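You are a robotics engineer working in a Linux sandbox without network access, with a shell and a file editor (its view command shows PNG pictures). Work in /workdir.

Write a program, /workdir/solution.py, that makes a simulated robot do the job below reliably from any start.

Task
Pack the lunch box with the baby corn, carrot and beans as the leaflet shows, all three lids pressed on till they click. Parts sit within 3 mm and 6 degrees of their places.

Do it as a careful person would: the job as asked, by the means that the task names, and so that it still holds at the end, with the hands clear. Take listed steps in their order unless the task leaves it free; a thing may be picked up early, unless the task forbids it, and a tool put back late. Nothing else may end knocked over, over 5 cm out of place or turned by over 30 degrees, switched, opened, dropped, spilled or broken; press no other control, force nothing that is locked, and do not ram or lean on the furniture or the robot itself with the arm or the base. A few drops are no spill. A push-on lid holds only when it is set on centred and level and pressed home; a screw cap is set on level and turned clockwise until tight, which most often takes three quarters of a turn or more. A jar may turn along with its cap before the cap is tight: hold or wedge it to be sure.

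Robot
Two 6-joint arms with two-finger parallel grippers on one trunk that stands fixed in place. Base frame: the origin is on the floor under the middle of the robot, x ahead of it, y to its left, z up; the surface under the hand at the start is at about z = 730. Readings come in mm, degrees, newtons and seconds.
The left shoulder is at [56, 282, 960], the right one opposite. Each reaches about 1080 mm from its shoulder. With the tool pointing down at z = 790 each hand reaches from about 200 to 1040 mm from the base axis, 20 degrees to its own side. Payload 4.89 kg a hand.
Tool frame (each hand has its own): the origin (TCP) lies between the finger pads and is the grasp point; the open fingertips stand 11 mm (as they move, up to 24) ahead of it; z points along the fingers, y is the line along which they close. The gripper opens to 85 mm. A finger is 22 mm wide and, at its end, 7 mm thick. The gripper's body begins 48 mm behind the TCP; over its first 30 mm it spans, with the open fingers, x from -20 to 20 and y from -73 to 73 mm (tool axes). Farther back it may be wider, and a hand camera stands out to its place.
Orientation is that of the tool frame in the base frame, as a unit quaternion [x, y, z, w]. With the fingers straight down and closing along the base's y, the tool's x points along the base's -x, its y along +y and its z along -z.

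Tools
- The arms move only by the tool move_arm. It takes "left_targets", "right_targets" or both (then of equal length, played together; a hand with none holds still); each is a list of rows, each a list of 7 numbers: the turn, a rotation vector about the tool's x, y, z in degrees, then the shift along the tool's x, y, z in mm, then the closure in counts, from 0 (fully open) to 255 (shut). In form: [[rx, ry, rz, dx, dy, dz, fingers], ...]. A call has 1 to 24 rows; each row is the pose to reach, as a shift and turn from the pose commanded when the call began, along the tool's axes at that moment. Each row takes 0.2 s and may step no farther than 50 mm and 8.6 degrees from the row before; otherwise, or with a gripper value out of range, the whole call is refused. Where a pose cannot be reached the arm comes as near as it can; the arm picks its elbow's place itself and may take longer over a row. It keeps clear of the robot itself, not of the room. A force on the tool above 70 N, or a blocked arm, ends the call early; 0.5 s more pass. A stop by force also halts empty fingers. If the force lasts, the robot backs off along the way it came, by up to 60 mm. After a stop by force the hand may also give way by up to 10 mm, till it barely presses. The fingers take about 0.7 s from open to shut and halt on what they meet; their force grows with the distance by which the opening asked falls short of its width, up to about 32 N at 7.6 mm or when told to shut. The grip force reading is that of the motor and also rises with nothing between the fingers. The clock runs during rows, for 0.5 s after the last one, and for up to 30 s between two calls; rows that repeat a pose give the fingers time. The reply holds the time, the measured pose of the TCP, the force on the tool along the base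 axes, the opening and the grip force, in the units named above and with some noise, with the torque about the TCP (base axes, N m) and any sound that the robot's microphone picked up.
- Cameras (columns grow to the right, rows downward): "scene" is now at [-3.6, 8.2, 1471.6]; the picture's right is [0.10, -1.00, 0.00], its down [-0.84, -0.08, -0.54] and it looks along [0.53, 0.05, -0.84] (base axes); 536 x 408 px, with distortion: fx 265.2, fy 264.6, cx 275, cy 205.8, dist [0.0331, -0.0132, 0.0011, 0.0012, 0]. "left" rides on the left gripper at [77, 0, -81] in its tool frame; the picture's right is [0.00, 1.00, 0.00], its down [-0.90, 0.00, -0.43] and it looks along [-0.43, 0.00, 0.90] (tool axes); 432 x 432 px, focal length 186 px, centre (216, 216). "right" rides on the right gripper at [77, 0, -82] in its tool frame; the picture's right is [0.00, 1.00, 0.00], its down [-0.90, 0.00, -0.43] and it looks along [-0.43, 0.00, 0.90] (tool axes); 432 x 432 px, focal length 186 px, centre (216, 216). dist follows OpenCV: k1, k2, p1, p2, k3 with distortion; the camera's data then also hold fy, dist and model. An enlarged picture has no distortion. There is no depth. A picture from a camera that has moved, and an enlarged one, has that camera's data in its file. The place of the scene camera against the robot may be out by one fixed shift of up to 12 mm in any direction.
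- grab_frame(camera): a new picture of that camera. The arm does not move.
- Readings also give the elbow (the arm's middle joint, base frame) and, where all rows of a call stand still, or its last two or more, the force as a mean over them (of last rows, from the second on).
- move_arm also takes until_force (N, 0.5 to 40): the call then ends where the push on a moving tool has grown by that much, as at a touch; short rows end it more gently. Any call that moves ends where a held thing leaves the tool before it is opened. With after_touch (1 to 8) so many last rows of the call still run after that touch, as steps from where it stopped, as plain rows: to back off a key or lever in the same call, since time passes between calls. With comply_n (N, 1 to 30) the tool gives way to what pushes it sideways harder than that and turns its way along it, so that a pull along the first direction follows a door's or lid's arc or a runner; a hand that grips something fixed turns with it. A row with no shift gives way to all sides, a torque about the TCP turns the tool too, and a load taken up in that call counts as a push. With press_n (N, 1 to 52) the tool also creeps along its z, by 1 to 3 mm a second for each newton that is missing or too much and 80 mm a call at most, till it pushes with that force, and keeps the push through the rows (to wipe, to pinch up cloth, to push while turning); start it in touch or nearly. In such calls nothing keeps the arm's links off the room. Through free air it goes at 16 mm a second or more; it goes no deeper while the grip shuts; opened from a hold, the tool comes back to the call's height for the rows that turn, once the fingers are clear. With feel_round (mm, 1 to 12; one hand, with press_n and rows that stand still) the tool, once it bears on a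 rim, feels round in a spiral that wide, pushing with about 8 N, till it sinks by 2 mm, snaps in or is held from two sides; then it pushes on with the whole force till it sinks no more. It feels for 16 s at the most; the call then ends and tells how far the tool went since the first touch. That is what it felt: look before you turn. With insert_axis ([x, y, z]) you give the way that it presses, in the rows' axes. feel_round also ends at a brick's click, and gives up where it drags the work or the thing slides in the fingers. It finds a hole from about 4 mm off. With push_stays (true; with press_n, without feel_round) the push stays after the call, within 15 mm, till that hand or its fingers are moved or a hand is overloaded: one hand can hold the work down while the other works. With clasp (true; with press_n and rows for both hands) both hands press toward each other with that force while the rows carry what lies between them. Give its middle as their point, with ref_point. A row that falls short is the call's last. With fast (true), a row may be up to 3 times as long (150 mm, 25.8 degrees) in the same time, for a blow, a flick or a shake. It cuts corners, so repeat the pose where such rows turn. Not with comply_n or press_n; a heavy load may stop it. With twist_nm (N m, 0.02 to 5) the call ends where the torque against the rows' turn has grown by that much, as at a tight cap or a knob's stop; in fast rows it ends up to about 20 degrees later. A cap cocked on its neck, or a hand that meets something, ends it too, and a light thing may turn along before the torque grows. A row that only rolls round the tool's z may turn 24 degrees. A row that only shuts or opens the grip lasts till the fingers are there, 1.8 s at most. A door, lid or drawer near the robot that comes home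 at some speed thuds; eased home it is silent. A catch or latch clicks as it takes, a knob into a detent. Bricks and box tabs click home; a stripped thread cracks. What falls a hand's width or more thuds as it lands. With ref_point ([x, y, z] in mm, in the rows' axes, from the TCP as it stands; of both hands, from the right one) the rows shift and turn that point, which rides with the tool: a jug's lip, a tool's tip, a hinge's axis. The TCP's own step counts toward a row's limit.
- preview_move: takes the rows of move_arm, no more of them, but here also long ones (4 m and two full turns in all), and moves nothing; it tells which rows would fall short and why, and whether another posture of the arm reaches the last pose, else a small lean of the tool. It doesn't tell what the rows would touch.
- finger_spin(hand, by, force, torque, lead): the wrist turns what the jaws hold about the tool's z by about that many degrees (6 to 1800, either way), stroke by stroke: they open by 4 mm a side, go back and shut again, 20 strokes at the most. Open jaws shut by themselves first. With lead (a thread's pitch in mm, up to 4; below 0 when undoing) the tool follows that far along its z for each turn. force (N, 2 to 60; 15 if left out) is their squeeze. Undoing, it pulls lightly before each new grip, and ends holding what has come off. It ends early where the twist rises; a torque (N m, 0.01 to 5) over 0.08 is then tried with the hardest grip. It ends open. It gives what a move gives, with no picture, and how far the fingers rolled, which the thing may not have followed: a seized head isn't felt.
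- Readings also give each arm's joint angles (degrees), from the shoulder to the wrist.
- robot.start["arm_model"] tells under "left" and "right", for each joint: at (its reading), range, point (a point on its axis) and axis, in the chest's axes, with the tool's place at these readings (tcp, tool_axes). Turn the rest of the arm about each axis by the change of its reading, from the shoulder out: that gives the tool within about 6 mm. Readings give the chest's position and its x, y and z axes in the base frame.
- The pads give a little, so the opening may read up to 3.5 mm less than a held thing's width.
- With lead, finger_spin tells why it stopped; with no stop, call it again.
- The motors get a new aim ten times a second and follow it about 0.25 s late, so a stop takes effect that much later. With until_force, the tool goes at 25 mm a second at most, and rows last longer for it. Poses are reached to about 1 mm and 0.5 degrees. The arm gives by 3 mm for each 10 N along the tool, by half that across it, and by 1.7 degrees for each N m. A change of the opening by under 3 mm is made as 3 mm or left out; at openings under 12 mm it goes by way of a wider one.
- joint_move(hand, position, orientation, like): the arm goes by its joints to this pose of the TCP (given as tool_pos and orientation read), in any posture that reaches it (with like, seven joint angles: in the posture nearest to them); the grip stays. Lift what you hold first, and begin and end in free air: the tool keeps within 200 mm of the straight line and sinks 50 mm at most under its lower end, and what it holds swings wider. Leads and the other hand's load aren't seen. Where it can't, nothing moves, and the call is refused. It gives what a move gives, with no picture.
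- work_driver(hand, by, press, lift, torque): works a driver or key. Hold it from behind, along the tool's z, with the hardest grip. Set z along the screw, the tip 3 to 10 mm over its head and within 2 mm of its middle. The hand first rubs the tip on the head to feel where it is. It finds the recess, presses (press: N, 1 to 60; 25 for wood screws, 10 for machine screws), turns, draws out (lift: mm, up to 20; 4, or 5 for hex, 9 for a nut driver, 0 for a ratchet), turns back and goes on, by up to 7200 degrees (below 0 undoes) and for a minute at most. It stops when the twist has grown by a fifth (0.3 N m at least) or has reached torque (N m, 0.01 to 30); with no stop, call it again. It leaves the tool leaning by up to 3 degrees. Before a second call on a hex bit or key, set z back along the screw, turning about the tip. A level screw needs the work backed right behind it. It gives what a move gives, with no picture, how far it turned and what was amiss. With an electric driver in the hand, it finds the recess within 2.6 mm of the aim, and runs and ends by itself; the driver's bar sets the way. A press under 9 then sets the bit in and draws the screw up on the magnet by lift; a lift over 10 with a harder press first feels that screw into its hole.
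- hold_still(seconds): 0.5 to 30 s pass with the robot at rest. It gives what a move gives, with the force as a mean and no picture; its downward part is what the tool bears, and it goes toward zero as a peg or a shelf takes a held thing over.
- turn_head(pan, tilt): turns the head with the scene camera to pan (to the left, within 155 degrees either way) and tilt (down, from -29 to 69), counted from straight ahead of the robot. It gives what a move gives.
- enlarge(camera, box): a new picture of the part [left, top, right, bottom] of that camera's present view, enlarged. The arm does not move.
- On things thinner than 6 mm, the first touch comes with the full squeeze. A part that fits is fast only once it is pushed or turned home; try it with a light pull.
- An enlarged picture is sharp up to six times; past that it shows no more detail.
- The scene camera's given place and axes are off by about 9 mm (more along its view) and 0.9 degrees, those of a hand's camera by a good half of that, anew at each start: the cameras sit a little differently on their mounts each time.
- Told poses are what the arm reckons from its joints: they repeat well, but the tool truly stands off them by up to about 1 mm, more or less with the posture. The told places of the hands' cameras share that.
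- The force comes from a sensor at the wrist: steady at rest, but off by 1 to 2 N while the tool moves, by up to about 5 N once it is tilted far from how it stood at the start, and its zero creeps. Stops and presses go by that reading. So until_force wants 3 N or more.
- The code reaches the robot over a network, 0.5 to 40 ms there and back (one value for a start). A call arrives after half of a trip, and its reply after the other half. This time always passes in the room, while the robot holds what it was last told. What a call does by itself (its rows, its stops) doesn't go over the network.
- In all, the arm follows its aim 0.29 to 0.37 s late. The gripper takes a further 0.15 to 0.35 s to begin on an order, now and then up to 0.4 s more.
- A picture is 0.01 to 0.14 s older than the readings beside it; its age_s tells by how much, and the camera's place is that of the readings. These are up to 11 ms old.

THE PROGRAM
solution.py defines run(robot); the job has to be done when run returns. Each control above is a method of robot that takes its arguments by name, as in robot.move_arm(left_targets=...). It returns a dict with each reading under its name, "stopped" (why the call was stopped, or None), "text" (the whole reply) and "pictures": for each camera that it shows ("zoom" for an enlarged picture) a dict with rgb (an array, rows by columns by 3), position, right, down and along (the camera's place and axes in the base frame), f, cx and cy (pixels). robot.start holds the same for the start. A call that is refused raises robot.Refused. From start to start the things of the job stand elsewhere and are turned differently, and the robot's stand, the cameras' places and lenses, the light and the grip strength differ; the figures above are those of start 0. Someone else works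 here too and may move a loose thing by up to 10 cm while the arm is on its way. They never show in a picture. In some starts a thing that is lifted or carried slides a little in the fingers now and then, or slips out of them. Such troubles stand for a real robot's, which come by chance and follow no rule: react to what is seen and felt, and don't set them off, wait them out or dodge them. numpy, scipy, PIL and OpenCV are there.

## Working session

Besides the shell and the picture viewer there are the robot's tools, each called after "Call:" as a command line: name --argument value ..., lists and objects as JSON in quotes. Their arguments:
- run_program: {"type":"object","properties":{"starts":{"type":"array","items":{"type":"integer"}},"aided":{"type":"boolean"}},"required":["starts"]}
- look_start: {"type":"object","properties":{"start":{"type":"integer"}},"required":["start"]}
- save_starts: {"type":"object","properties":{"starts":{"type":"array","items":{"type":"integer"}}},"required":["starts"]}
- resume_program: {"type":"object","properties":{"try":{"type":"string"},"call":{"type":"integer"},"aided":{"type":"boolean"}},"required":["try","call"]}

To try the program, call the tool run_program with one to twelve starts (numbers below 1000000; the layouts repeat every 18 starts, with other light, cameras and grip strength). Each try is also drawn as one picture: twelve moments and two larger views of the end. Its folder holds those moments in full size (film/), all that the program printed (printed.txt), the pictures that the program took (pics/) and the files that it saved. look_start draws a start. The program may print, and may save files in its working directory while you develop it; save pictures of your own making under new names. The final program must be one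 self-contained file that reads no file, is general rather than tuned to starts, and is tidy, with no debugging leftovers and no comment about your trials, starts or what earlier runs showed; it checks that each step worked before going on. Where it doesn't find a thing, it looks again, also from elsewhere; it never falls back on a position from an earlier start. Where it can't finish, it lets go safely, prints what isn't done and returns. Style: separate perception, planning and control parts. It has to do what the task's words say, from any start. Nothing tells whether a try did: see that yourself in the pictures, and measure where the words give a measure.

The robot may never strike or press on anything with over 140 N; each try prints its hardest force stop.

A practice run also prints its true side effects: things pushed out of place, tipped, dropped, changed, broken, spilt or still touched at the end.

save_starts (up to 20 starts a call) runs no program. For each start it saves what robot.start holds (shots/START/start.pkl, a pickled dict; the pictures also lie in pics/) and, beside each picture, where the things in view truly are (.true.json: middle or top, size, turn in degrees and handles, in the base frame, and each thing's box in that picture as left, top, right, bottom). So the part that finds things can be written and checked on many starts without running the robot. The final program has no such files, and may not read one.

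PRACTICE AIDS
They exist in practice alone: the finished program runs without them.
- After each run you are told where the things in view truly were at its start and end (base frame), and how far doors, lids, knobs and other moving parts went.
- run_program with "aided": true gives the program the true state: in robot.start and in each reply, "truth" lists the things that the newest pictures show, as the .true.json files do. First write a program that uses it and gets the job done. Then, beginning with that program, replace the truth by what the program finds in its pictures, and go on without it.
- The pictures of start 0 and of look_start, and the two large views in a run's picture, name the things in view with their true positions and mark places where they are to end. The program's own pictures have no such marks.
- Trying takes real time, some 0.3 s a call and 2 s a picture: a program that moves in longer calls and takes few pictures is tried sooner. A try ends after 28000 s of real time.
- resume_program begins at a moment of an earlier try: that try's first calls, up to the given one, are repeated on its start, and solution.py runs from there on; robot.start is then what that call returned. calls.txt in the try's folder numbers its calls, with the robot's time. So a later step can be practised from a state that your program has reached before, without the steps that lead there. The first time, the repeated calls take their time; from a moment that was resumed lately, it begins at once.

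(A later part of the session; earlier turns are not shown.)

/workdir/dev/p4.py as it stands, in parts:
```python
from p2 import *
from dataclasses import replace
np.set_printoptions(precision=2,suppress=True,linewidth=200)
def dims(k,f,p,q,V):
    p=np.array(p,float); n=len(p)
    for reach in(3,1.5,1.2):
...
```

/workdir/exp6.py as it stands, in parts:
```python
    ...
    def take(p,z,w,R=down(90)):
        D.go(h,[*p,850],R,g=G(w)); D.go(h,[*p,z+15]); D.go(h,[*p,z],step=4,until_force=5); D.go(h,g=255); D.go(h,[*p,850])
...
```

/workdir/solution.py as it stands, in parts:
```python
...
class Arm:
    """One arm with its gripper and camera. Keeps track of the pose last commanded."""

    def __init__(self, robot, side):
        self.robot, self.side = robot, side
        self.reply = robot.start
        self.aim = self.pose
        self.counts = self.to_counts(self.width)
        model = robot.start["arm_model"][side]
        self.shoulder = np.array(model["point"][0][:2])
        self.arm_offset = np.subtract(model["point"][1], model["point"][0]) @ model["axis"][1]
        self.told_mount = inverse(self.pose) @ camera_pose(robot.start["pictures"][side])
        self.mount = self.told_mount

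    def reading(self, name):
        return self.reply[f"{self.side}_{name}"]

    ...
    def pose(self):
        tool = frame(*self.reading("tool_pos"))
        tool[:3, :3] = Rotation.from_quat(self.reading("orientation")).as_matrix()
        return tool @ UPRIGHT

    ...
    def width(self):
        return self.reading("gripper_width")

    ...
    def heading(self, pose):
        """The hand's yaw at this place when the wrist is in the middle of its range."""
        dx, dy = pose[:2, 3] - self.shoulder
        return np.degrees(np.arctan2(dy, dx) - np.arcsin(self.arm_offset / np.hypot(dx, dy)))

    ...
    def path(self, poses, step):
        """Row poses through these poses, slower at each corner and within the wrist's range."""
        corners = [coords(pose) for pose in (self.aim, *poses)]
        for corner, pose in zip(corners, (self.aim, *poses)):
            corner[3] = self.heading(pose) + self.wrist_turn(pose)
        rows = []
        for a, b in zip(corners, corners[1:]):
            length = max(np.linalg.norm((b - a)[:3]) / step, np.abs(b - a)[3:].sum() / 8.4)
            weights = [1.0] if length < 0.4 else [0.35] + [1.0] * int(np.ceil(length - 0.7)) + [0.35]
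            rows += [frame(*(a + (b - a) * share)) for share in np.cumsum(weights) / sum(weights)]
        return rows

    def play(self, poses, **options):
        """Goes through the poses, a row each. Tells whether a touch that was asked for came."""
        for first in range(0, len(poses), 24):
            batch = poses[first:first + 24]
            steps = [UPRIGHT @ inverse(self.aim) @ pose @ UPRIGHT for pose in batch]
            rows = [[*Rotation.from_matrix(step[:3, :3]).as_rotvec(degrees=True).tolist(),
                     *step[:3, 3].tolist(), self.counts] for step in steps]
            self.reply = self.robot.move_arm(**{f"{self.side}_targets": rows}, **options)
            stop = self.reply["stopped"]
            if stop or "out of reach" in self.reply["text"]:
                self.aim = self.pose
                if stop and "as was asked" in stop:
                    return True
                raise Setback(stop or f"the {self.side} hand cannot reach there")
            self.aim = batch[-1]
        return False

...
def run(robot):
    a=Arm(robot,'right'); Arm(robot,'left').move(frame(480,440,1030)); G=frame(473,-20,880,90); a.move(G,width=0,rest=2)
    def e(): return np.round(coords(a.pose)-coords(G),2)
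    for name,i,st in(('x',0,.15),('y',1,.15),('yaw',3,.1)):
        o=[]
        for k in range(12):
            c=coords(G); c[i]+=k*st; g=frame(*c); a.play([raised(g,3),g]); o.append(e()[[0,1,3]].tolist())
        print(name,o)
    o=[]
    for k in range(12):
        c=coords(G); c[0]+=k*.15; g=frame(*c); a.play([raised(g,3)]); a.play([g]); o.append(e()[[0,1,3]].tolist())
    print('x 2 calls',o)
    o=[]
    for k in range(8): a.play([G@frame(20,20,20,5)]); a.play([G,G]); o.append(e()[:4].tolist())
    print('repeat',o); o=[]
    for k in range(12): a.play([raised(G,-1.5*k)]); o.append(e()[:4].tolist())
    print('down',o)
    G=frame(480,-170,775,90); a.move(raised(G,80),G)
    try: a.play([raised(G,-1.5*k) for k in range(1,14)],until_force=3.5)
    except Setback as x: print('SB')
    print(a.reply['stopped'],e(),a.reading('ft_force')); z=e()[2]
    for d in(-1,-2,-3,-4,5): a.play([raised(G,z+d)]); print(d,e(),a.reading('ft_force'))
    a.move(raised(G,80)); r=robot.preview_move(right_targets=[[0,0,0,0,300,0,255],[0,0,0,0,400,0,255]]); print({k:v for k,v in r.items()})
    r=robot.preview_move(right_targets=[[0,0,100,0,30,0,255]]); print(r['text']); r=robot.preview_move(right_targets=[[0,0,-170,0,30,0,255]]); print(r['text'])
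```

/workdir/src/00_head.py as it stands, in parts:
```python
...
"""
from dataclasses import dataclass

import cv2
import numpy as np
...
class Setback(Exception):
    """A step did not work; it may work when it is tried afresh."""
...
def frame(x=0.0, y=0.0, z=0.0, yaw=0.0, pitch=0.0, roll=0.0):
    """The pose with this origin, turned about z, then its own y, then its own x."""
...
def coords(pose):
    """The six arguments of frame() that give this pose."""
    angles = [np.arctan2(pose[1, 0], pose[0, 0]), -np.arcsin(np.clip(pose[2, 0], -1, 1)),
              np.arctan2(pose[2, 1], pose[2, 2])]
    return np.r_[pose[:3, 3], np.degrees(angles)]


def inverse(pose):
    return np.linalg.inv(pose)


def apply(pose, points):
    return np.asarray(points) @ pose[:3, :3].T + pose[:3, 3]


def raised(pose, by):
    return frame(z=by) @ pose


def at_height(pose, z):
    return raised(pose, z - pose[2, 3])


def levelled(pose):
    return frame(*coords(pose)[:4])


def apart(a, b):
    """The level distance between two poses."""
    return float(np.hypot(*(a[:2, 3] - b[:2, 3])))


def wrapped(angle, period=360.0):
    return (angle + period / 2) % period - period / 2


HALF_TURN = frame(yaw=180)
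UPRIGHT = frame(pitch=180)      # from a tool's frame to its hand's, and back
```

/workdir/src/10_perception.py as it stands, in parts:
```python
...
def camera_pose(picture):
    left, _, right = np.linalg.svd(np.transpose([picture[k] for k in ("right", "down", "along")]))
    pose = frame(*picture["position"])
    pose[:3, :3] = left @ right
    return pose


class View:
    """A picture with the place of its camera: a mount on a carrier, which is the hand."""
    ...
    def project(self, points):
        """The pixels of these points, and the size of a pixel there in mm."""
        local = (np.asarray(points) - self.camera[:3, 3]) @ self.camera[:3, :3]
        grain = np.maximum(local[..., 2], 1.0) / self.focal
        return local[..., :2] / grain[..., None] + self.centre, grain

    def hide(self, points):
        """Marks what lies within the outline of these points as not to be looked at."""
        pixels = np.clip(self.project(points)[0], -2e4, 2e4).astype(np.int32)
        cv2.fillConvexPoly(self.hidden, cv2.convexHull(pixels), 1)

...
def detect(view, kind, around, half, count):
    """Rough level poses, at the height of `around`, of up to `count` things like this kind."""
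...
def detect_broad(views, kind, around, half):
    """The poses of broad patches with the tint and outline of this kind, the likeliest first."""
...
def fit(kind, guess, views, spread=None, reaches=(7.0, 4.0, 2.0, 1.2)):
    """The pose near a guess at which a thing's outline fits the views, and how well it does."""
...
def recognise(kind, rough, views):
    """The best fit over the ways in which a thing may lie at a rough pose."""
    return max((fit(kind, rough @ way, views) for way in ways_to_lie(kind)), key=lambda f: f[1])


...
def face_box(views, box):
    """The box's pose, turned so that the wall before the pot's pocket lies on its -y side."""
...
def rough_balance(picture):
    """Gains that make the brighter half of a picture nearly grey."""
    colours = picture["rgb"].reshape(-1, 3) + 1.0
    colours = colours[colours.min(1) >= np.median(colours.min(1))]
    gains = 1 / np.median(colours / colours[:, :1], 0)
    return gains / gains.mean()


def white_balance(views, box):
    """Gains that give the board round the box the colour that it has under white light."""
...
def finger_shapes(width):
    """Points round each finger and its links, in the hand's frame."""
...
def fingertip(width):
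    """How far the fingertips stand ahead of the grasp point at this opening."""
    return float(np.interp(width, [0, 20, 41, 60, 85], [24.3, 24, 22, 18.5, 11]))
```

```bash
cd /workdir && cat > src/05_parts.py <<'E'
# ------------------------------------------------------------------- the parts and their places

TABLE_Z, BOARD_Z = 730.0, 742.0
FULL_OPENING = 85.2
PARTITION_Y = -54.5


def slab(length, width, bottom, top, corner=0.0):
    """The corner points of an upright block, its upright edges rounded with this radius."""
    ring = [(sx * (length / 2 - corner) + corner * np.cos(angle),
             sy * (width / 2 - corner) + corner * np.sin(angle))
            for quarter, (sx, sy) in enumerate([(1, 1), (-1, 1), (-1, -1), (1, -1)])
            for angle in np.radians(90 * quarter + np.linspace(0, 90, 4 if corner else 1))]
    return np.array([(x, y, z) for z in (bottom, top) for x, y in ring])


def bevelled(length, width, height, bevel):
    return np.vstack([slab(length, width, bevel - height / 2, height / 2 - bevel),
                      slab(length - 2 * bevel, width - 2 * bevel, -height / 2, height / 2)])


def turned(profile, sides=12):
    """Points on a body that is round about x; the profile holds pairs of x and radius."""
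    angles = np.arange(sides) * 2 * np.pi / sides
    return np.array([(x, r * np.cos(a), r * np.sin(a)) for x, r in profile for a in angles])


def disc(profile):
    """Points on a body that is round about z."""
    return turned(profile, 36)[:, [1, 2, 0]]


@dataclass(frozen=True, eq=False)
class Kind:
    """A sort of thing. Its origin is its middle, and the fingers take it across its y.

    A block is given by the x and y of its middle, the z of its top, its length and its width.
    """
    name: str
    tint: str
    size: tuple
    shape: np.ndarray       # points whose outline is what a camera sees in that tint
    spread: tuple           # how far its z, yaw, pitch and roll may lie from a first guess
    period: float = 180.0   # it looks the same after this turn about z
    dim_foot: bool = False  # only its top edges show sharply
    girth: float = 0.0      # the opening of fingers that hold it
    bite: float = 0.0       # the z down to which the fingertips take it
    food: bool = False
    body: tuple = ()        # its blocks, unless it is a single one
    holder: tuple = ()      # the blocks of the rack or rest in which it is laid out
    perch: float = 0.0      # how far above the board that holds it

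    @property
    def round(self):
        return self.size[0] == self.size[1]

    @property
    def blocks(self):
        return self.body or ((0, 0, self.size[2] / 2, *self.size[:2]),)

    @property
    def resting_z(self):
        return BOARD_Z + self.perch + self.size[2] / 2


BOARD = Kind("board", "wood", (337, 797, 12), slab(337, 797, 6, 6), (0, 20, 0, 0))
BOX = Kind("box", "teal", (106, 206, 44), slab(106.3, 206.3, -19, 21.6, 6), (15, 20, 0, 0), dim_foot=True,
           body=((0, 0, -18, 106, 206), (0, PARTITION_Y, 12, 100, 3), (0, -78, -6, 50, 44),
                 (51.5, 0, 22, 3, 206), (-51.5, 0, 22, 3, 206), (0, 101.5, 22, 106, 3), (0, -101.5, 22, 106, 3)))
DIVIDER = Kind("divider", "white", (99, 3.6, 31), slab(99, 3.6, -15.5, 15.5), (0.5, 20, 0.5, 1),
               dim_foot=True, girth=3.6, bite=-0.5, holder=((0, 0, -3.5, 60, 15),))
CORN = Kind("baby corn", "yellow", (82, 14.5, 14.4),
            turned([(-41, 6.5), (-37, 7.8), (-10, 7.7), (20, 6.4), (36, 5.1), (41, 2.1)]), (6, 20, 15, 0),
            period=360, girth=14.4, bite=-2.5, food=True)
CARROT = Kind("carrot", "orange", (78, 12, 12), bevelled(78, 12, 12, 0.7), (6, 20, 15, 5),
              girth=12, bite=0, food=True)
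BEAN = Kind("bean", "green", (80, 10.5, 10), turned([(-40, 5.4), (40, 5.4)]), (6, 20, 15, 0),
            girth=10.2, bite=-2.2, food=True)
POT = Kind("sauce pot", "rim", (41, 41, 23), disc([(11.5, 19.2)]), (6, 0, 20, 20), girth=41, bite=2.5)
POT_LID = Kind("sauce pot lid", "red", (41, 41, 12), disc([(-6, 17.2), (-1, 20.6), (6, 20.6)]),
               (6, 0, 15, 15), girth=41, bite=-1)
LID = Kind("box lid", "deep teal", (206, 106, 21), slab(184, 29, -1.5, 10.5), (4, 20, 3, 1), dim_foot=True,
           girth=29, bite=1, body=((0, 0, -1.5, 206, 106), (0, 0, 10.5, 184, 29)))
CHOPSTICK = Kind("chopstick", "red", (170, 6.5, 7), turned([(-85, 4.2), (85, 2.3)]), (6, 20, 4, 0),
                 period=360, girth=6.5, bite=-2, holder=((54, 0, -3.5, 10, 40), (-54, 0, -3.5, 10, 40)), perch=8)
COVER = Kind("chopstick cover", "teal", (190, 35.6, 14), slab(190, 35.6, -7, 7), (4, 20, 3, 1), dim_foot=True,
             girth=35.6, bite=-4)


@dataclass(frozen=True, eq=False)
class Place:
    """Where the leaflet puts a part, in the frame of the base that takes it."""
    kind: Kind
    base: Kind
    pose: np.ndarray
    vantage: tuple          # the shift of the hand from there at which it sees both part and base
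    entry: float = 0.0      # the depth to which it is guided in; a part without one is laid in
    clicks: bool = False


def row(kind, middle, pitch):
    """Three pieces side by side on the box's floor; the middle one goes in last."""
    return [Place(kind, BOX, frame(0, middle + side * pitch, kind.size[2] / 2 - 18), (0, 0, 65))
            for side in (1, -1, 0)]


LEAFLET = [
    *(Place(DIVIDER, BOX, frame(0, y, -2.5), (35, 0, 75), entry=40) for y in (40, -10)),
    *row(CORN, 70.9, 17.2), *row(CARROT, 14.8, 14.0), *row(BEAN, -32.6, 12.4),
    Place(POT, BOX, frame(0, -78, -6.5, yaw=-90), (-45, 0, 85), entry=40),
    Place(POT_LID, POT, frame(z=12.5), (55, 0, 45), entry=5, clicks=True),
    Place(LID, BOX, frame(z=27.5, yaw=90), (0, 110, 30), entry=5, clicks=True),
    *(Place(CHOPSTICK, LID, frame(0, y, 3.5, yaw=180), (0, 35, 50)) for y in (4.7, -4.7)),
    Place(COVER, LID, frame(z=6.5), (0, 95, 30), entry=11, clicks=True),
]

E
cat > src/20_planning.py <<'E'

# ---------------------------------------------------------------------------------- planning

@dataclass(eq=False)
class Thing:
    kind: Kind
    pose: np.ndarray


@dataclass(eq=False)
class Grasp:
    hand: np.ndarray
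    girth: float
    opening: float
    cost: float


class Layout:
    """What is known of the things on the table."""

    def __init__(self, box):
        self.bases = {BOX: box}
        self.board = None
        self.loose, self.holders = [], []
        self.packed = {}        # for each filled place, its part's pose in the frame of the base

    def target(self, place):
        return self.bases[place.base] @ place.pose

    def packed_things(self):
        return [Thing(place.kind, self.bases[place.base] @ pose) for place, pose in self.packed.items()]

    def wanted(self, kind):
        return sum(place.kind is kind and place not in self.packed for place in LEAFLET)

    def beyond_board(self, point):
        """How far a point lies outside the board's outline; negative within it."""
        return float((abs(apply(inverse(self.board), point)) - np.divide(BOARD.size, 2))[:2].max())

    def obstacles(self, but=None):
        things = [Thing(BOARD, self.board), Thing(BOX, self.bases[BOX]), *self.loose, *self.packed_things()]
        return Obstacles([(thing.pose, thing.kind.blocks) for thing in things if thing is not but] + self.holders)

    def rested(self, kind, pose):
        """A measured pose, made exact if the thing lies flat on the table or the board."""
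        for surface in (TABLE_Z, BOARD_Z):
            z = surface + kind.size[2] / 2
            if abs(pose[2, 3] - z) < 2.5 and np.radians(tilt(pose)) * kind.size[0] < 6:
                return at_height(levelled(pose), z)
        return pose


class Obstacles:
    """Blocks that reach down to the table."""

    def __init__(self, groups):
        blocks = [(pose, block) for pose, group in groups for block in group]
        self.into = np.array([inverse(pose @ frame(*block[:3])) for pose, block in blocks])
        self.half = np.array([(block[3] / 2, block[4] / 2, 0) for _, block in blocks])

    def clearance(self, points):
        local = self.into[:, :3, :3] @ points.T + self.into[:, :3, 3:]
        local[:, :2] = abs(local[:, :2])
        return min((local - self.half[..., None]).max(1).min(), points[:, 2].min() - TABLE_Z)


def finger_undersides(opening, girth):
    """Points on the faces of the fingers that look down, in the hand's frame."""
    profile = [(0, 0), (3.2, 0), (6.5, 0), (8.5, 7.5), (11, 9.5), (14, 12)]
    profile += [(out, 24.5 + 0.75 * out) for out in range(17, 33, 3)]
    return np.array([(x, side * (opening / 2 + out), up - fingertip(girth))
                     for x in np.linspace(-11, 11, 9) for out, up in profile for side in (1, -1)])


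def holds_on(thing):
    """The frames at which the fingers could close on a thing, each with its girth and a cost."""
    kind, pose = thing.kind, thing.pose
    if kind.round:
        uphill = np.degrees(np.arctan2(pose[2, 1], pose[2, 0]))
        yaws = (uphill, uphill + 180) if tilt(pose) > 8 else range(0, 360, 20)
        return [(pose @ frame(yaw=yaw), kind.girth, 0.0) for yaw in yaws]
    holds = [(pose @ frame(shift, yaw=yaw), kind.girth, abs(shift) / 8)
             for yaw in (0, 180) for shift in range(-30, 31, 6)]
    if kind.size[0] < FULL_OPENING:
        holds += [(pose @ frame(0, shift, 0, yaw), kind.size[0], 6 + abs(shift) / 8)
                  for yaw in (90, -90) for shift in range(-6, 7, 3)]
    return holds


def plan_grasps(thing, layout):
    """The grasps of a thing that leave the fingers clear of all else, the best first."""
    obstacles, grasps = layout.obstacles(but=thing), []
    for centre, girth, cost in holds_on(thing):
        x, y, z, yaw, pitch, _ = coords(centre)
        for lean, lift, margin in product({pitch, 0.0}, (0, 1.8), (6, 3.5, 2)):
            hand = frame(x, y, z, yaw, lean) @ frame(z=thing.kind.bite + lift + fingertip(girth))
            opening = min(girth + 2 * margin, FULL_OPENING)
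            room = min(obstacles.clearance(apply(hand, finger_undersides(width, girth)))
                       for width in (opening, girth))
            camera_out = max(layout.beyond_board(apply(hand, CAMERA_SPOT)), 0)
            if room > 0.8:
                grasps.append(Grasp(hand, girth, opening, cost + abs(pitch - lean) / 8 + lift
                                    + 4 / margin - 3 * min(room, 2.4) + camera_out / 100))
    return sorted(grasps, key=lambda grasp: grasp.cost)


def hold_of(thing, hand):
    """The pose of a thing in the hand that has closed on it, which centres and squares it."""
    x, _, z, yaw, _, _ = coords(inverse(hand) @ thing.pose)
    up = (inverse(hand) @ thing.pose)[:3, 2]
    square = 0 if thing.kind.round else 90 * round(yaw / 90)
    return frame(x, 0, z, pitch=np.degrees(np.arctan2(up[0], up[2]))) @ frame(yaw=square)


def well_held(held):
    """Whether a thing sits in the hand so that it can go into its place like this."""
    x, _, z, yaw, _, _ = coords(held.pose)
    depth = z + held.kind.bite + fingertip(held.kind.girth)
    return (abs(x) < held.kind.size[0] / 8 and abs(depth) < 6 and tilt(held.pose) < 7
            and abs(wrapped(yaw, 180)) < 45)


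def release_pose(hand, girth, obstacles):
    """The lowest pose above this one at which the fingers can let go."""
    fingers = np.vstack([finger_undersides(width, girth) for width in (girth, girth + LET_GO)])
    while obstacles.clearance(apply(hand, fingers)) < 1.3:
        hand = raised(hand, 0.25)
    return hand


def free_spots(thing, layout):
    """Poses on the board where a thing can be laid down and taken afresh, the nearest first."""
    obstacles = layout.obstacles(but=thing)
    length, width, height = thing.kind.size
    x, y = np.meshgrid(np.arange(-length / 2 - 20, length / 2 + 25, 5), np.arange(-width / 2 - 28, width / 2 + 33, 5))
    footprint = np.c_[x.ravel(), y.ravel(), np.full(x.size, 2 - height / 2)]
    spots = [frame(*apply(layout.board, (u, v, 0))[:2], BOARD_Z + height / 2, coords(thing.pose)[3] + turn)
             for u in range(-100, 101, 20) for v in range(-340, 341, 20) for turn in (0, 45, -45, 90)]
    for spot in sorted(spots, key=lambda spot: apart(spot, thing.pose)):
        corners = apply(spot, slab(length, width, 0, 0))
        if max(map(layout.beyond_board, corners)) < -15 and obstacles.clearance(apply(spot, footprint)) > 1:
            yield spot

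E
python - <<'E'
s=open('/workdir/src/00_head.py').read()
s=s.replace("from dataclasses import dataclass\n","from dataclasses import dataclass\nfrom itertools import product\n")
s=s.replace('''def apart(a, b):''','''def tilt(pose):
    return float(np.degrees(np.arccos(np.clip(pose[2, 2], -1, 1))))


def apart(a, b):''')
open('/workdir/src/00_head.py','w').write(s)
s=open('/workdir/src/05_parts.py').read()
s=s.replace("PARTITION_Y = -54.5\n","LET_GO = 4.0                    # the fingers open by this much to let a part go\nCAMERA_SPOT = (-77.0, 0.0, 81.0)\nPARTITION_Y = -54.5\n")
open('/workdir/src/05_parts.py','w').write(s)
E
```

```text
(no output)
```

```bash
cd /workdir && cat > src/30_control.py <<'E'

# ----------------------------------------------------------------------------------- control

CRUISE_Z = 845.0        # at this height a hand and its load pass over everything on the board
WRIST_RANGE = 163.0
PRESS_LIMIT = 52.0


class Arm:
    """One arm with its gripper and camera. Keeps track of the pose last commanded."""

    def __init__(self, robot, side):
        self.robot, self.side = robot, side
        self.reply = robot.start
        self.aim = self.pose
        self.counts = self.to_counts(self.width)
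        self.held = None        # a Thing, with its pose in the hand's frame
        self.clicks = 0
        model = robot.start["arm_model"][side]
        self.shoulder = np.array(model["point"][0][:2])
        self.sign = np.sign(self.shoulder[1])
        self.arm_offset = np.subtract(model["point"][1], model["point"][0]) @ model["axis"][1]
        self.picture = robot.start["pictures"][side]
        self.told_mount = inverse(self.pose) @ camera_pose(self.picture)
        self.mount = self.told_mount
        self.gains = rough_balance(self.picture)

    def reading(self, name):
        return self.reply[f"{self.side}_{name}"]

    @property
    def pose(self):
        tool = frame(*self.reading("tool_pos"))
        tool[:3, :3] = Rotation.from_quat(self.reading("orientation")).as_matrix()
        return tool @ UPRIGHT

    @property
    def width(self):
        return self.reading("gripper_width")

    @property
    def push(self):
        return self.reading("ft_force")[2]

    @staticmethod
    def to_counts(width):
        return int(np.clip(round(255 * (1 - width / FULL_OPENING)), 0, 255))

    def view(self, points=None):
        """A new picture from the hand's camera, enlarged to show these points."""
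        window = None if points is None else View(self.picture, self.pose, self.mount).window(points)
        if window is None:
            picture = self.robot.grab_frame(camera=self.side)["pictures"][self.side]
        else:
            picture = self.robot.enlarge(camera=self.side, box=window)["pictures"]["zoom"]
        hand = camera_pose(picture) @ inverse(self.told_mount)
        hand[:3, 3] = self.pose[:3, 3]
        view = View(picture, hand, self.mount, self.gains)
        for shape in finger_shapes(self.width):
            view.hide(apply(hand, shape))
        return view

    def heading(self, pose):
        """The hand's yaw at this place when the wrist is in the middle of its range."""
        dx, dy = pose[:2, 3] - self.shoulder
        return np.degrees(np.arctan2(dy, dx) - np.arcsin(np.clip(self.arm_offset / np.hypot(dx, dy), -1, 1)))

    def wrist_turn(self, pose):
        return wrapped(coords(pose)[3] - self.heading(pose))

    def strain(self, pose):
        """A cost for how near a pose brings the wrist to the end of its range."""
        share = abs(self.wrist_turn(pose)) / WRIST_RANGE
        return 0.5 * share ** 2 if share < 1 else np.inf

    def targets(self, poses):
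        steps = [UPRIGHT @ inverse(self.aim) @ pose @ UPRIGHT for pose in poses]
        return {f"{self.side}_targets": [[*Rotation.from_matrix(step[:3, :3]).as_rotvec(degrees=True).tolist(),
                                          *step[:3, 3].tolist(), self.counts] for step in steps]}

    def path(self, poses, step=48.0, turn=8.4):
        """Row poses through these poses, slower at each corner and within the wrist's range."""
        corners = [coords(pose) for pose in (self.aim, *poses)]
        for corner, pose in zip(corners, (self.aim, *poses)):
            corner[3] = self.heading(pose) + self.wrist_turn(pose)
        rows = []
        for a, b in zip(corners, corners[1:]):
            length = max(np.linalg.norm((b - a)[:3]) / step, np.abs(b - a)[3:].sum() / turn)
            weights = [1.0] if length < 0.4 else [0.35] + [1.0] * int(np.ceil(length - 0.7)) + [0.35]
            if length > 1e-3:
                rows += [frame(*(a + (b - a) * share)) for share in np.cumsum(weights) / sum(weights)]
        return rows or [poses[-1]]

    def can_reach(self, *poses):
        preview = self.robot.preview_move(**self.targets(self.path(poses, step=400, turn=60)))
        return "every row is in reach" in preview["text"]

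    def play(self, poses, **options):
        """Goes through the poses, a row each. Tells whether a touch that was asked for came."""
        for first in range(0, len(poses), 24):
            batch = poses[first:first + 24]
            self.reply = self.robot.move_arm(**self.targets(batch), **options)
            self.aim = batch[-1]
            self.clicks += bool(re.search("heard:.*(snap|click)", self.reply["text"]))
            stop = self.reply["stopped"]
            if stop and "row's line" in stop:
                self.aim = self.aim @ frame(z=(inverse(self.aim) @ self.pose)[2, 3])
                return True
            if stop or "out of reach" in self.reply["text"]:
                self.aim = self.pose
                if stop and "as was asked" in stop:
                    return True
                raise Setback(stop or f"the {self.side} hand cannot reach there")
        return False

    def move(self, *poses, width=None, step=48.0):
        if width is not None:
            self.counts = self.to_counts(width)
        self.play(self.path(poses, step) + [poses[-1]])

    def travel(self, goal, width=None):
        """Goes up, across and down; the fingers change their opening only once they are up."""
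        start, end = (at_height(pose, max(pose[2, 3], CRUISE_Z)) for pose in (self.aim, goal))
        if width is not None and self.aim[2, 3] < CRUISE_Z - 1:
            self.move(start)
        self.move(start, end, goal, width=width)

    def grip(self, width):
        self.counts = self.to_counts(width)
        self.play([self.aim])

    def probe(self, depth, step=1.5, force=3.5):
        """Goes down along the fingers till it touches; tells how much of the depth was left."""
        goal = self.aim @ frame(z=-depth)
        depths = np.linspace(0, depth, int(max(np.ceil(depth / step), 1)) + 1)[1:]
        self.play([self.aim @ frame(z=-down) for down in depths], until_force=force)
        return (inverse(goal) @ self.pose)[2, 3]

    def settle(self, goal):
        """Comes back to a pose from a little aside till the hand stops very near to it."""
        close_enough, aside = np.array([0.2, 0.2, 9, 0.13, 0.3, 0.3]), np.array([9, 9, 0, 4, 2, 2])
        for patience in np.linspace(1, 1.8, 12):
            miss = coords(inverse(goal) @ self.pose)
            off = abs(miss) > close_enough * patience
            if not off.any():
                return
            aim = self.aim @ frame(*(-0.7 * miss * off))
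            self.play([raised(aim @ frame(*(aside * off * patience)), 8), aim, aim])

    def rub(self, radius):
        """Circles, wider and wider, while it bears lightly on what it touches."""
        centre = raised(self.aim, -1.0)
        radii, angles = np.linspace(0.5, radius, 21), np.arange(21) * np.radians(50)
        self.play([centre, *(centre @ frame(r * np.cos(a), r * np.sin(a)) for r, a in zip(radii, angles)), centre])

    def press(self):
        """Pushes down harder and harder till there is a click, and eases off again."""
        start, clicks, rest = self.aim, self.clicks, self.push
        for depth in np.arange(2.5, 30, 2.5):
            self.play([raised(start, -depth)])
            if self.clicks > clicks or self.push - rest > PRESS_LIMIT:
                break
        self.move(raised(start, 5), step=8)


class Arms:
    """The two arms, of which one works while the other stands aside."""

    def __init__(self, robot):
        self.left, self.right = Arm(robot, "left"), Arm(robot, "right")
        self.active = self.left

    def use(self, arm):
        if arm is not self.active:
            self.park()
            self.active = arm
        return arm

    def park(self):
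        self.active.travel(frame(480, 440 * self.active.sign, 1030))

E
cat > src/40_task.py <<'E'

# -------------------------------------------------------------------------------------- task

GOOD_FIT = 0.55


def surroundings(kind, pose, margin=15.0):
    length, width = np.ptp(kind.shape, axis=0)[:2] + 2 * margin
    return apply(pose, slab(length, width, -kind.size[2] / 2, kind.size[2] / 2))


class Scout:
    """Takes the cameras to where they see things, and keeps the layout up to date."""

    def __init__(self, robot, arms):
        self.robot, self.arms = robot, arms
        self.layout = Layout(self.sight_box())
        self.searches = 0

    def sight_box(self):
        """The box's rough pose as the head sees it, turning if it has to."""
        for pan in (None, 0, 25, -25):
            if pan is not None:
                self.arms.park()
                self.robot.turn_head(pan=pan, tilt=52)
            picture = self.robot.grab_frame(camera="scene")["pictures"]["scene"]
            view = View(picture, camera_pose(picture), frame(), rough_balance(picture))
            for box in detect_broad([view], BOX, frame(600, 0, BOX.resting_z), 450):
                return at_height(box, BOX.resting_z)
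        raise Setback("the lunch box is not to be seen")

    def calibrate_camera(self, arm):
        """Finds the colour cast and the true mount of a hand's camera by looking at the box."""
        stations = [(-35, 85, 990, 0), (-35, -85, 990, 0), (0, -77, 880, 90),
                    (-40, 0, 870, 0), (0, 77, 880, -90), (35, 0, 990, -170)]
        for _ in range(3):
            box, views = self.layout.bases[BOX], []
            for x, y, z, yaw in stations:
                camera = frame(box[0, 3] + x, box[1, 3] + y * arm.sign, z, yaw * arm.sign)
                arm.travel(camera @ frame(-CAMERA_SPOT[0]), width=FULL_OPENING)
                if not views:
                    wide = arm.view()
                    box = at_height(next(iter(detect_broad([wide], BOX, box, 150)), box), BOX.resting_z)
                    arm.gains = arm.gains * white_balance([wide], box)
                views.append(arm.view(surroundings(BOX, box)))
            mount, box, quality = calibrate(views, arm.told_mount, box)
            if quality > GOOD_FIT:
                arm.mount, self.layout.bases[BOX] = mount, face_box(views, box)
                return
            self.arms.park()
            self.layout.bases[BOX] = self.sight_box()
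        raise Setback(f"the {arm.side} camera could not be calibrated")

    def overlook(self, arm):
        """Two views, from high above, of this arm's half of the table; each search stands elsewhere."""
        x, y, z = [(30, 250, 1070), (60, 120, 1040), (-20, 330, 1040)][self.searches % 3]
        station = frame(x, y * arm.sign, z - BOX.resting_z) @ frame(*self.layout.bases[BOX][:3, 3])
        self.arms.use(arm).travel(station, width=FULL_OPENING)
        return [arm.view(apply(at_height(station, BOARD_Z) @ frame(0, side * 110), slab(440, 340, 0, 0)))
                for side in (1, -1)]

    def sightings(self, arm, views, kind):
        """Things like this kind in these views, each with how well an enlarged picture fits it."""
        found = []
        for view in views:
            around = frame(self.layout.bases[BOX][0, 3] + 40, view.camera[1, 3], kind.resting_z)
            for rough in detect(view, kind, around, 330, 6):
                if all(apart(rough, pose) > 15 for pose, _ in found):
                    pose, quality = recognise(kind, rough, [view])
                    if quality > GOOD_FIT:
                        found.append(recognise(kind, levelled(pose), [arm.view(surroundings(kind, pose))]))
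        return found

    def note(self, kind, sightings):
        """Takes the best sightings as the loose things of this kind."""
        layout = self.layout
        layout.loose = [thing for thing in layout.loose if thing.kind is not kind]
        packed, loose = [thing for thing in layout.packed_things() if thing.kind is kind], []
        for pose, quality in sorted(sightings, key=lambda sighting: -sighting[1]):
            if (quality > 0.45 and layout.beyond_board(pose[:3, 3]) < 150
                    and all(apart(pose, thing.pose) > 15 for thing in packed + loose)):
                loose.append(Thing(kind, pose))
        layout.loose += loose[:layout.wanted(kind)]

    def survey(self):
        """Calibrates both cameras, and finds the board and all that is laid out."""
        layout, views = self.layout, []
        sightings = {place.kind: [] for place in LEAFLET}
        for arm in (self.arms.right, self.arms.left):
            self.calibrate_camera(self.arms.use(arm))
            views += self.overlook(arm)
            for kind, found in sightings.items():
                found += self.sightings(arm, views[-2:], kind)
        boards = detect_broad(views, BOARD, at_height(layout.bases[BOX], (TABLE_Z + BOARD_Z) / 2), 200)
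        if not boards:
            raise Setback("the board is not to be seen")
        layout.board = boards[0]
        for kind, found in sightings.items():
            self.note(kind, found)
        layout.holders = [(at_height(levelled(thing.pose), thing.kind.resting_z), thing.kind.holder)
                          for thing in layout.loose]

    def search(self, kind):
        self.searches += 1
        arms = sorted((self.arms.left, self.arms.right), key=lambda arm: arm is not self.arms.active)
        self.note(kind, [found for arm in arms for found in self.sightings(arm, self.overlook(arm), kind)])

    def choose(self, place):
        """The loose thing that is to go to this place."""
        for searched in (False, True):
            if searched:
                self.search(place.kind)
            things = [thing for thing in self.layout.loose if thing.kind is place.kind]
            if things:
                return min(things, key=lambda thing: apart(thing.pose, self.layout.target(place)))
        raise Setback(f"no {place.kind.name} is to be seen")

    def arm_for(self, pose):
        """The arm on that side; near the middle, the one that is at work already."""
        side = pose[1, 3] - self.layout.bases[BOX][1, 3] / 2 + 60 * self.arms.active.sign
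        return self.arms.use(self.arms.left if side > 0 else self.arms.right)

    def above(self, arm, thing):
        """The pose from which a hand looks down on a thing that it is about to take."""
        centre = at_height(levelled(thing.pose), max(CRUISE_Z, thing.pose[2, 3] + 85))
        hands = [centre @ frame(yaw=yaw) for yaw in range(0, 360, 20 if thing.kind.round else 180)]
        return min(hands, key=lambda hand: arm.strain(hand)
                   + max(self.layout.beyond_board(apply(hand, CAMERA_SPOT)), 0) / 100)

    def inspect(self, thing):
        """Measures a loose thing from beside and from above; gives the arm that is over it then."""
        kind, layout, arm = thing.kind, self.layout, self.arm_for(thing.pose)
        hand = self.above(arm, thing)
        inward = np.copysign(70, (inverse(hand) @ layout.board)[1, 3])
        arm.travel(hand @ frame(30, inward, 45), width=FULL_OPENING)
        others = [other for other in layout.loose + layout.packed_things() if other is not thing]
        roughs = detect(arm.view(), kind, thing.pose, 130, 4)
        for rough in sorted(roughs, key=lambda rough: apart(rough, thing.pose)):
            if all(apart(rough, other.pose) > min(15, apart(rough, thing.pose)) for other in others):
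                aside = arm.view(surroundings(kind, rough))
                pose, quality = recognise(kind, rough, [aside])
                if quality > 0.45:
                    break
        else:
            layout.loose.remove(thing)
            raise Setback(f"the {kind.name} is not where it was")
        thing.pose = pose
        arm.travel(self.above(arm, thing))
        views = [aside, arm.view(surroundings(kind, pose))]
        level = rough @ frame(yaw=180 * round(coords(inverse(rough) @ pose)[3] / 180))
        pose, quality = max((fit(kind, start, views) for start in (pose, level)), key=lambda f: f[1])
        if quality < 0.45:
            raise Setback(f"the two views of the {kind.name} disagree")
        thing.pose = layout.rested(kind, pose)
        return arm

    def check_hold(self, arm):
        """Measures how the held thing sits in the fingers, in which it may have slid."""
        held = arm.held
        view = arm.view(surroundings(held.kind, arm.pose @ held.pose))
        guess = view.carrier @ held.pose
        pose, quality = fit(held.kind, guess, [view], (10, 0.5, 4, 0.5 * (not held.kind.round), 10, 0))
        held.pose = inverse(view.carrier) @ pose

    def check_base(self, arm, base):
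        """Measures where the box, or the part in it that takes the next one, stands now."""
        known = self.layout.bases[base]
        view = arm.view(surroundings(base, known))
        if arm.held:
            view.hide(surroundings(arm.held.kind, view.carrier @ arm.held.pose, 2))
        pose, quality = fit(base, known, [view], (10, 10, 0, 0 if base.round else 5, 0, 0))
        if quality < 0.45:
            raise Setback(f"the {base.name} is not where it was")
        self.layout.bases[base] = pose

    def check_place(self, place):
        """The pose, in its base's frame, of the part at a place, or None if none is there."""
        arm, target = self.arms.active, self.layout.target(place)
        camera = frame(*target[:2, 3], max(CRUISE_Z, target[2, 3] + 0.7 * place.kind.size[0]), coords(arm.aim)[3])
        arm.travel(camera @ frame(50), width=FULL_OPENING)
        pose, quality = fit(place.kind, target, [arm.view(surroundings(place.kind, target))], (10, 10, 0, 10, 0, 0))
        if place.base is BOX and not place.clicks:
            self.check_base(arm, BOX)
        return inverse(self.layout.bases[place.base]) @ pose


class Packer:
    """Works through the leaflet."""

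    def __init__(self, robot):
        self.arms = Arms(robot)
        self.scout = Scout(robot, self.arms)
        self.layout = self.scout.layout

    def goal(self, arm, place, hold):
        """The best pose of the hand that has a thing, held like this, at its place, and its cost."""
        hands = [self.layout.target(place) @ frame(yaw=yaw) @ inverse(hold)
                 for yaw in np.arange(0, 360, place.kind.period)]
        costs = [arm.strain(hand) + apart(hand @ frame(*CAMERA_SPOT), self.layout.bases[BOX]) / 100
                 for hand in hands]
        return hands[np.argmin(costs)], min(costs)

    def choose_grasp(self, arm, thing, place):
        def cost(grasp):
            goal, effort = self.goal(arm, place, hold_of(thing, grasp.hand))
            swing = abs(arm.wrist_turn(goal) - arm.wrist_turn(grasp.hand))
            return grasp.cost + arm.strain(grasp.hand) + min(effort, 20) + swing / 400

        for grasp in sorted(plan_grasps(thing, self.layout), key=cost)[:60]:
            if cost(grasp) < np.inf and arm.can_reach(grasp.hand @ frame(z=70), grasp.hand):
                return grasp
        raise Setback(f"the fingers cannot get at the {thing.kind.name}")

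    def fetch(self, place):
        thing = self.scout.choose(place)
        arm = self.scout.inspect(thing)
        grasp = self.choose_grasp(arm, thing, place)
        arm.travel(grasp.hand @ frame(z=28), width=grasp.opening)
        if arm.probe(28, step=4, force=5) > 2:
            raise Setback(f"the fingers met something on the way to the {thing.kind.name}")
        arm.grip(grasp.girth - (4.5 if thing.kind.food else 12))
        if abs(arm.width - grasp.girth) > 1.5 + 0.15 * min(grasp.girth, 20):
            arm.grip(grasp.opening)
            raise Setback(f"the fingers missed the {thing.kind.name}")
        self.layout.loose.remove(thing)
        arm.held, self.girth = Thing(thing.kind, hold_of(thing, arm.pose)), arm.width

    def lay_aside(self, arm):
        """Lays the held thing on a free part of the board."""
        held = arm.held
        for spot in islice(free_spots(Thing(held.kind, arm.aim @ held.pose), self.layout), 20):
            hand = levelled(spot @ inverse(levelled(held.pose)))
            lowest = surroundings(held.kind, hand @ held.pose, 0)[:, 2].min()
            hand = raised(hand, BOARD_Z - min(lowest, hand[2, 3] - fingertip(arm.width) - 2))
            if arm.strain(hand) < np.inf and arm.can_reach(at_height(hand, CRUISE_Z), hand):
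                arm.travel(raised(hand, 12))
                arm.probe(12.5, step=2.5)
                arm.held = None
                arm.grip(arm.width + 10)
                self.layout.loose.append(Thing(held.kind, spot))
                return
        raise Setback(f"there is no room to lay the {held.kind.name} down")

    def seat(self, arm, place, goal):
        """Guides the held part down into its place."""
        hover = place.entry + 5
        arm.move(raised(goal, hover))
        arm.settle(raised(goal, hover))
        gap = arm.probe(hover + 1) - 1
        for radius in (1.0, 1.5, 2.2):
            if gap < 2.5:
                return
            arm.rub(radius)
            gap = arm.probe(arm.aim[2, 3] - goal[2, 3] + 1) - 1
        if gap >= 2.5:
            raise Setback(f"the {place.kind.name} does not go in")

    def put(self, place):
        arm = self.arms.active
        if well_held(arm.held):
            goal = self.goal(arm, place, arm.held.pose)[0]
            vantage = levelled(goal) @ frame(*place.vantage)
            arm.travel(at_height(vantage, max(vantage[2, 3], CRUISE_Z)))
            self.scout.check_hold(arm)
        if not well_held(arm.held):
            self.lay_aside(arm)
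            raise Setback(f"the {place.kind.name} has to be taken afresh")
        self.scout.check_base(arm, place.base)
        goal = self.goal(arm, place, arm.held.pose)[0]
        arm.move(at_height(goal, arm.aim[2, 3]))
        if place.entry:
            self.seat(arm, place, goal)
        else:
            arm.move(release_pose(goal, arm.width, self.layout.obstacles()) @ frame(z=12))
            if arm.probe(12, step=4, force=4) > 3:
                raise Setback(f"something is in the way of the {place.kind.name}")
        arm.held = None
        self.layout.packed[place] = place.pose
        arm.grip(arm.width + LET_GO)

    def finish(self, place):
        arm = self.arms.active
        pose = self.scout.check_place(place)
        self.layout.packed[place] = pose
        self.layout.bases[place.kind] = self.layout.bases[place.base] @ pose
        if place.clicks:
            top = self.layout.bases[place.kind] @ frame(z=place.kind.size[2] / 2 + fingertip(20))
            hand = min(top, top @ HALF_TURN, key=lambda hand: abs(arm.wrist_turn(hand) - arm.wrist_turn(arm.aim)))
            arm.travel(raised(hand, 14), width=20)
            arm.probe(16, step=2)
            arm.press()

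    def recover(self):
        """Lifts the hand clear after a setback, and notes it if the load is gone."""
        arm = self.arms.active
        if arm.held:
            arm.play([arm.aim] * 3)
            if arm.width < self.girth - 2:
                self.layout.loose.append(Thing(arm.held.kind, at_height(levelled(arm.pose @ arm.held.pose), arm.held.kind.resting_z)))
                arm.held = None
        arm.move(at_height(arm.aim, max(arm.aim[2, 3], CRUISE_Z)))

    def fill(self, place):
        for _ in range(8):
            try:
                if place not in self.layout.packed:
                    if not self.arms.active.held:
                        self.fetch(place)
                    self.put(place)
                self.finish(place)
                return True
            except Setback as setback:
                print(f"Trying again: {setback}")
                self.recover()
        return False


def run(robot):
    packer = Packer(robot)
    packer.scout.survey()
    for place in LEAFLET:
        if not packer.fill(place):
            print("Not done", place.kind.name)
            break
    packer.arms.park()
E
python - <<'E'
s=open('/workdir/src/00_head.py').read()
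s=s.replace("from dataclasses import dataclass\nfrom itertools import product\n","import re\nfrom dataclasses import dataclass\nfrom itertools import islice, product\n")
open('/workdir/src/00_head.py','w').write(s)
s=open('/workdir/src/10_perception.py').read()
s=s.replace('''    def hide(self, points):''','''    def window(self, points):
        """The square part of the picture that holds these points; None if that is all of it."""
        size = len(self.image)
        pixels = np.clip(self.project(points)[0], 0, size)
        side = int(max(np.ptp(pixels, axis=0).max(), size / 6))
        left, top = np.clip((pixels.min(0) + pixels.max(0) - side) / 2, 0, size - side).astype(int).tolist()
        return [left, top, left + side, top + side] if side < 0.92 * size else None

    def hide(self, points):''')
open('/workdir/src/10_perception.py','w').write(s)
E
cat > dev/logtail.py <<'E'


# ===== development logging =====
import sys as _sys, pickle as _pickle, traceback as _tb, time as _time
_L=open('log.txt','w'); _VIEWS=[]; _FITS=[]; _S={'call':0,'clock':0,'truth':None,'pic':None}
_N={'baby corn':'baby corn cob','carrot':'carrot baton','bean':'trimmed bean','chopstick':'short chopstick','box lid':'lunch box lid','box':'lunch box'}
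def _r(a,n=1): return np.round(np.asarray(a,float),n).tolist()
def _log(*a): _L.write(f"[{_S['call']} {_S['clock']:.0f}s] "+' '.join(map(str,a))+'\n'); _L.flush()
def _who(d=2):
    f=_sys._getframe(d); o=[]
    while f and f.f_code.co_name not in('run','fill'):
        if not f.f_code.co_name.startswith(('<','_')) and f.f_code.co_name!='play': o.append(f.f_code.co_name)
        f=f.f_back
    return '/'.join(o[::-1])
_print=print
def print(*a): _log('PRINT',*a); _print(_S['call'],*[str(x)[:90] for x in a])
class _Proxy:
    def __init__(s,r): s._r=r; s.start=r.start; s.Refused=r.Refused
    def __getattr__(s,n):
        def _f(**k):
            _S['call']+=1; r=getattr(s._r,n)(**k); _S['clock']=r.get('clock',_S['clock'])
            if r.get('pictures'): _S['truth']=r.get('truth'); _S['pic']=list(r['pictures'].values())[0]
            if n=='move_arm':
                h='left' if 'left_targets' in k else 'right'; ex=[x[:150] for x in r['text'].split('\n') if x.startswith('heard') or 'reach' in x]
                T=frame(*r[h+'_tool_pos']); T[:3,:3]=Rotation.from_quat(r[h+'_orientation']).as_matrix()
                _log('  ',h[0],_who(),len(k[h+'_targets']),_r(coords(T@UPRIGHT)),'F',r[h+'_ft_force'],'T',r[h+'_torque'],'w',r[h+'_gripper_width'],r[h+'_gripper_force'],(r['stopped'] or '')[:75],*ex)
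            elif n=='preview_move' and 'every row is in' not in r['text']: _log('   preview',r['text'][:150].replace('\n',' '))
            return r
        return _f
_view=Arm.view
def _v(s,points=None):
    v=_view(s,points); v.id=len(_VIEWS); v.truth=_S['truth']; p=dict(_S['pic']); p['rgb']=cv2.imencode('.png',p['rgb'],[cv2.IMWRITE_PNG_COMPRESSION,1])[1]
    _VIEWS.append(dict(pic=p,carrier=v.carrier,mount=s.mount,told=s.told_mount,gains=s.gains,width=s.width,truth=v.truth,who=_who(),call=_S['call'],side=s.side,held=s.held and (s.held.kind.name,s.held.pose))); return v
Arm.view=_v
def _wrap(name):
    f=globals()[name]
    def _g(kind,guess,views,*a,**k):
        p,q=f(kind,guess,views,*a,**k); w=_who()
        if 'recognise' in w or not hasattr(views[0],'id'): return p,q
        T=[t for t in views[-1].truth or [] if t['name']==_N.get(kind.name,kind.name)]; t=min(T,key=lambda t:np.linalg.norm(p[:3,3]-t['centre'])) if T else None
        _FITS.append(dict(f=name,kind=kind.name,guess=guess,views=[v.id for v in views],hidden=[np.packbits(v.hidden) for v in views],args=a,kw=k,pose=p,q=q,who=w,truth=t,call=_S['call']))
        if 'sightings' not in w or q>.55: _log(name,f'#{len(_FITS)-1}',w,kind.name,_r(coords(p)),'d',_r(coords(inverse(guess)@p)),'q',round(float(q),2),*(['ERR',_r(p[:3,3]-t['centre']),t['yaw'],t['tilt']] if t else []))
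        return p,q
    globals()[name]=_g
_wrap('fit'); _wrap('recognise')
_cal=calibrate
def calibrate(views,mount,box):
    m,b,q=_cal(views,mount,box); _log('CAL',_r(coords(inverse(mount)@m),2),_r(coords(b),2),round(q,2)); return m,b,q
_settle=Arm.settle
def _st(s,goal,*a):
    c=_S['call']; m=coords(inverse(goal)@s.pose); _settle(s,goal,*a); _log('SETTLE',_S['call']-c,_r(m,2),_r(coords(inverse(goal)@s.pose),2))
Arm.settle=_st
_note=Scout.note
def _nt(s,kind,found):
    _note(s,kind,found); _log('NOTE',kind.name,[_r(coords(t.pose)[:4],0) for t in s.layout.loose if t.kind is kind],'of',[(_r(p[:2,3],0),round(float(q),2)) for p,q in sorted(found,key=lambda f:-f[1])])
Scout.note=_nt
_cg=Packer.choose_grasp
def _c(s,arm,thing,place):
    g=_cg(s,arm,thing,place); _log('GRASP',thing.kind.name,_r(coords(thing.pose)),'hold',_r(coords(hold_of(thing,g.hand))),g.opening,round(g.cost,1)); return g
Packer.choose_grasp=_c
_fill=Packer.fill
def _fl(s,place):
    _log('=====',place.kind.name,_r(coords(place.pose)[:4])); r=_fill(s,place)
    if place in s.layout.packed: _log('PLACED',place.kind.name,_r(coords(inverse(place.pose)@s.layout.packed[place])))
    return r
Packer.fill=_fl
_run=run
def run(robot):
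    try: _run(_Proxy(robot))
    except Exception: _log(_tb.format_exc()); _print(_tb.format_exc()[-400:])
    finally: _pickle.dump(dict(views=_VIEWS,fits=_FITS),open('log.pkl','wb')); _log('END cpu',_time.process_time())
E
cat > build.sh <<'E'
#!/bin/bash
# build.sh [dev tails...]
cd /workdir; cat src/*.py "$@" > solution.py && python -m py_compile solution.py && wc -l solution.py
E
chmod +x build.sh; ./build.sh dev/logtail.py
```

```text
1232 solution.py
```

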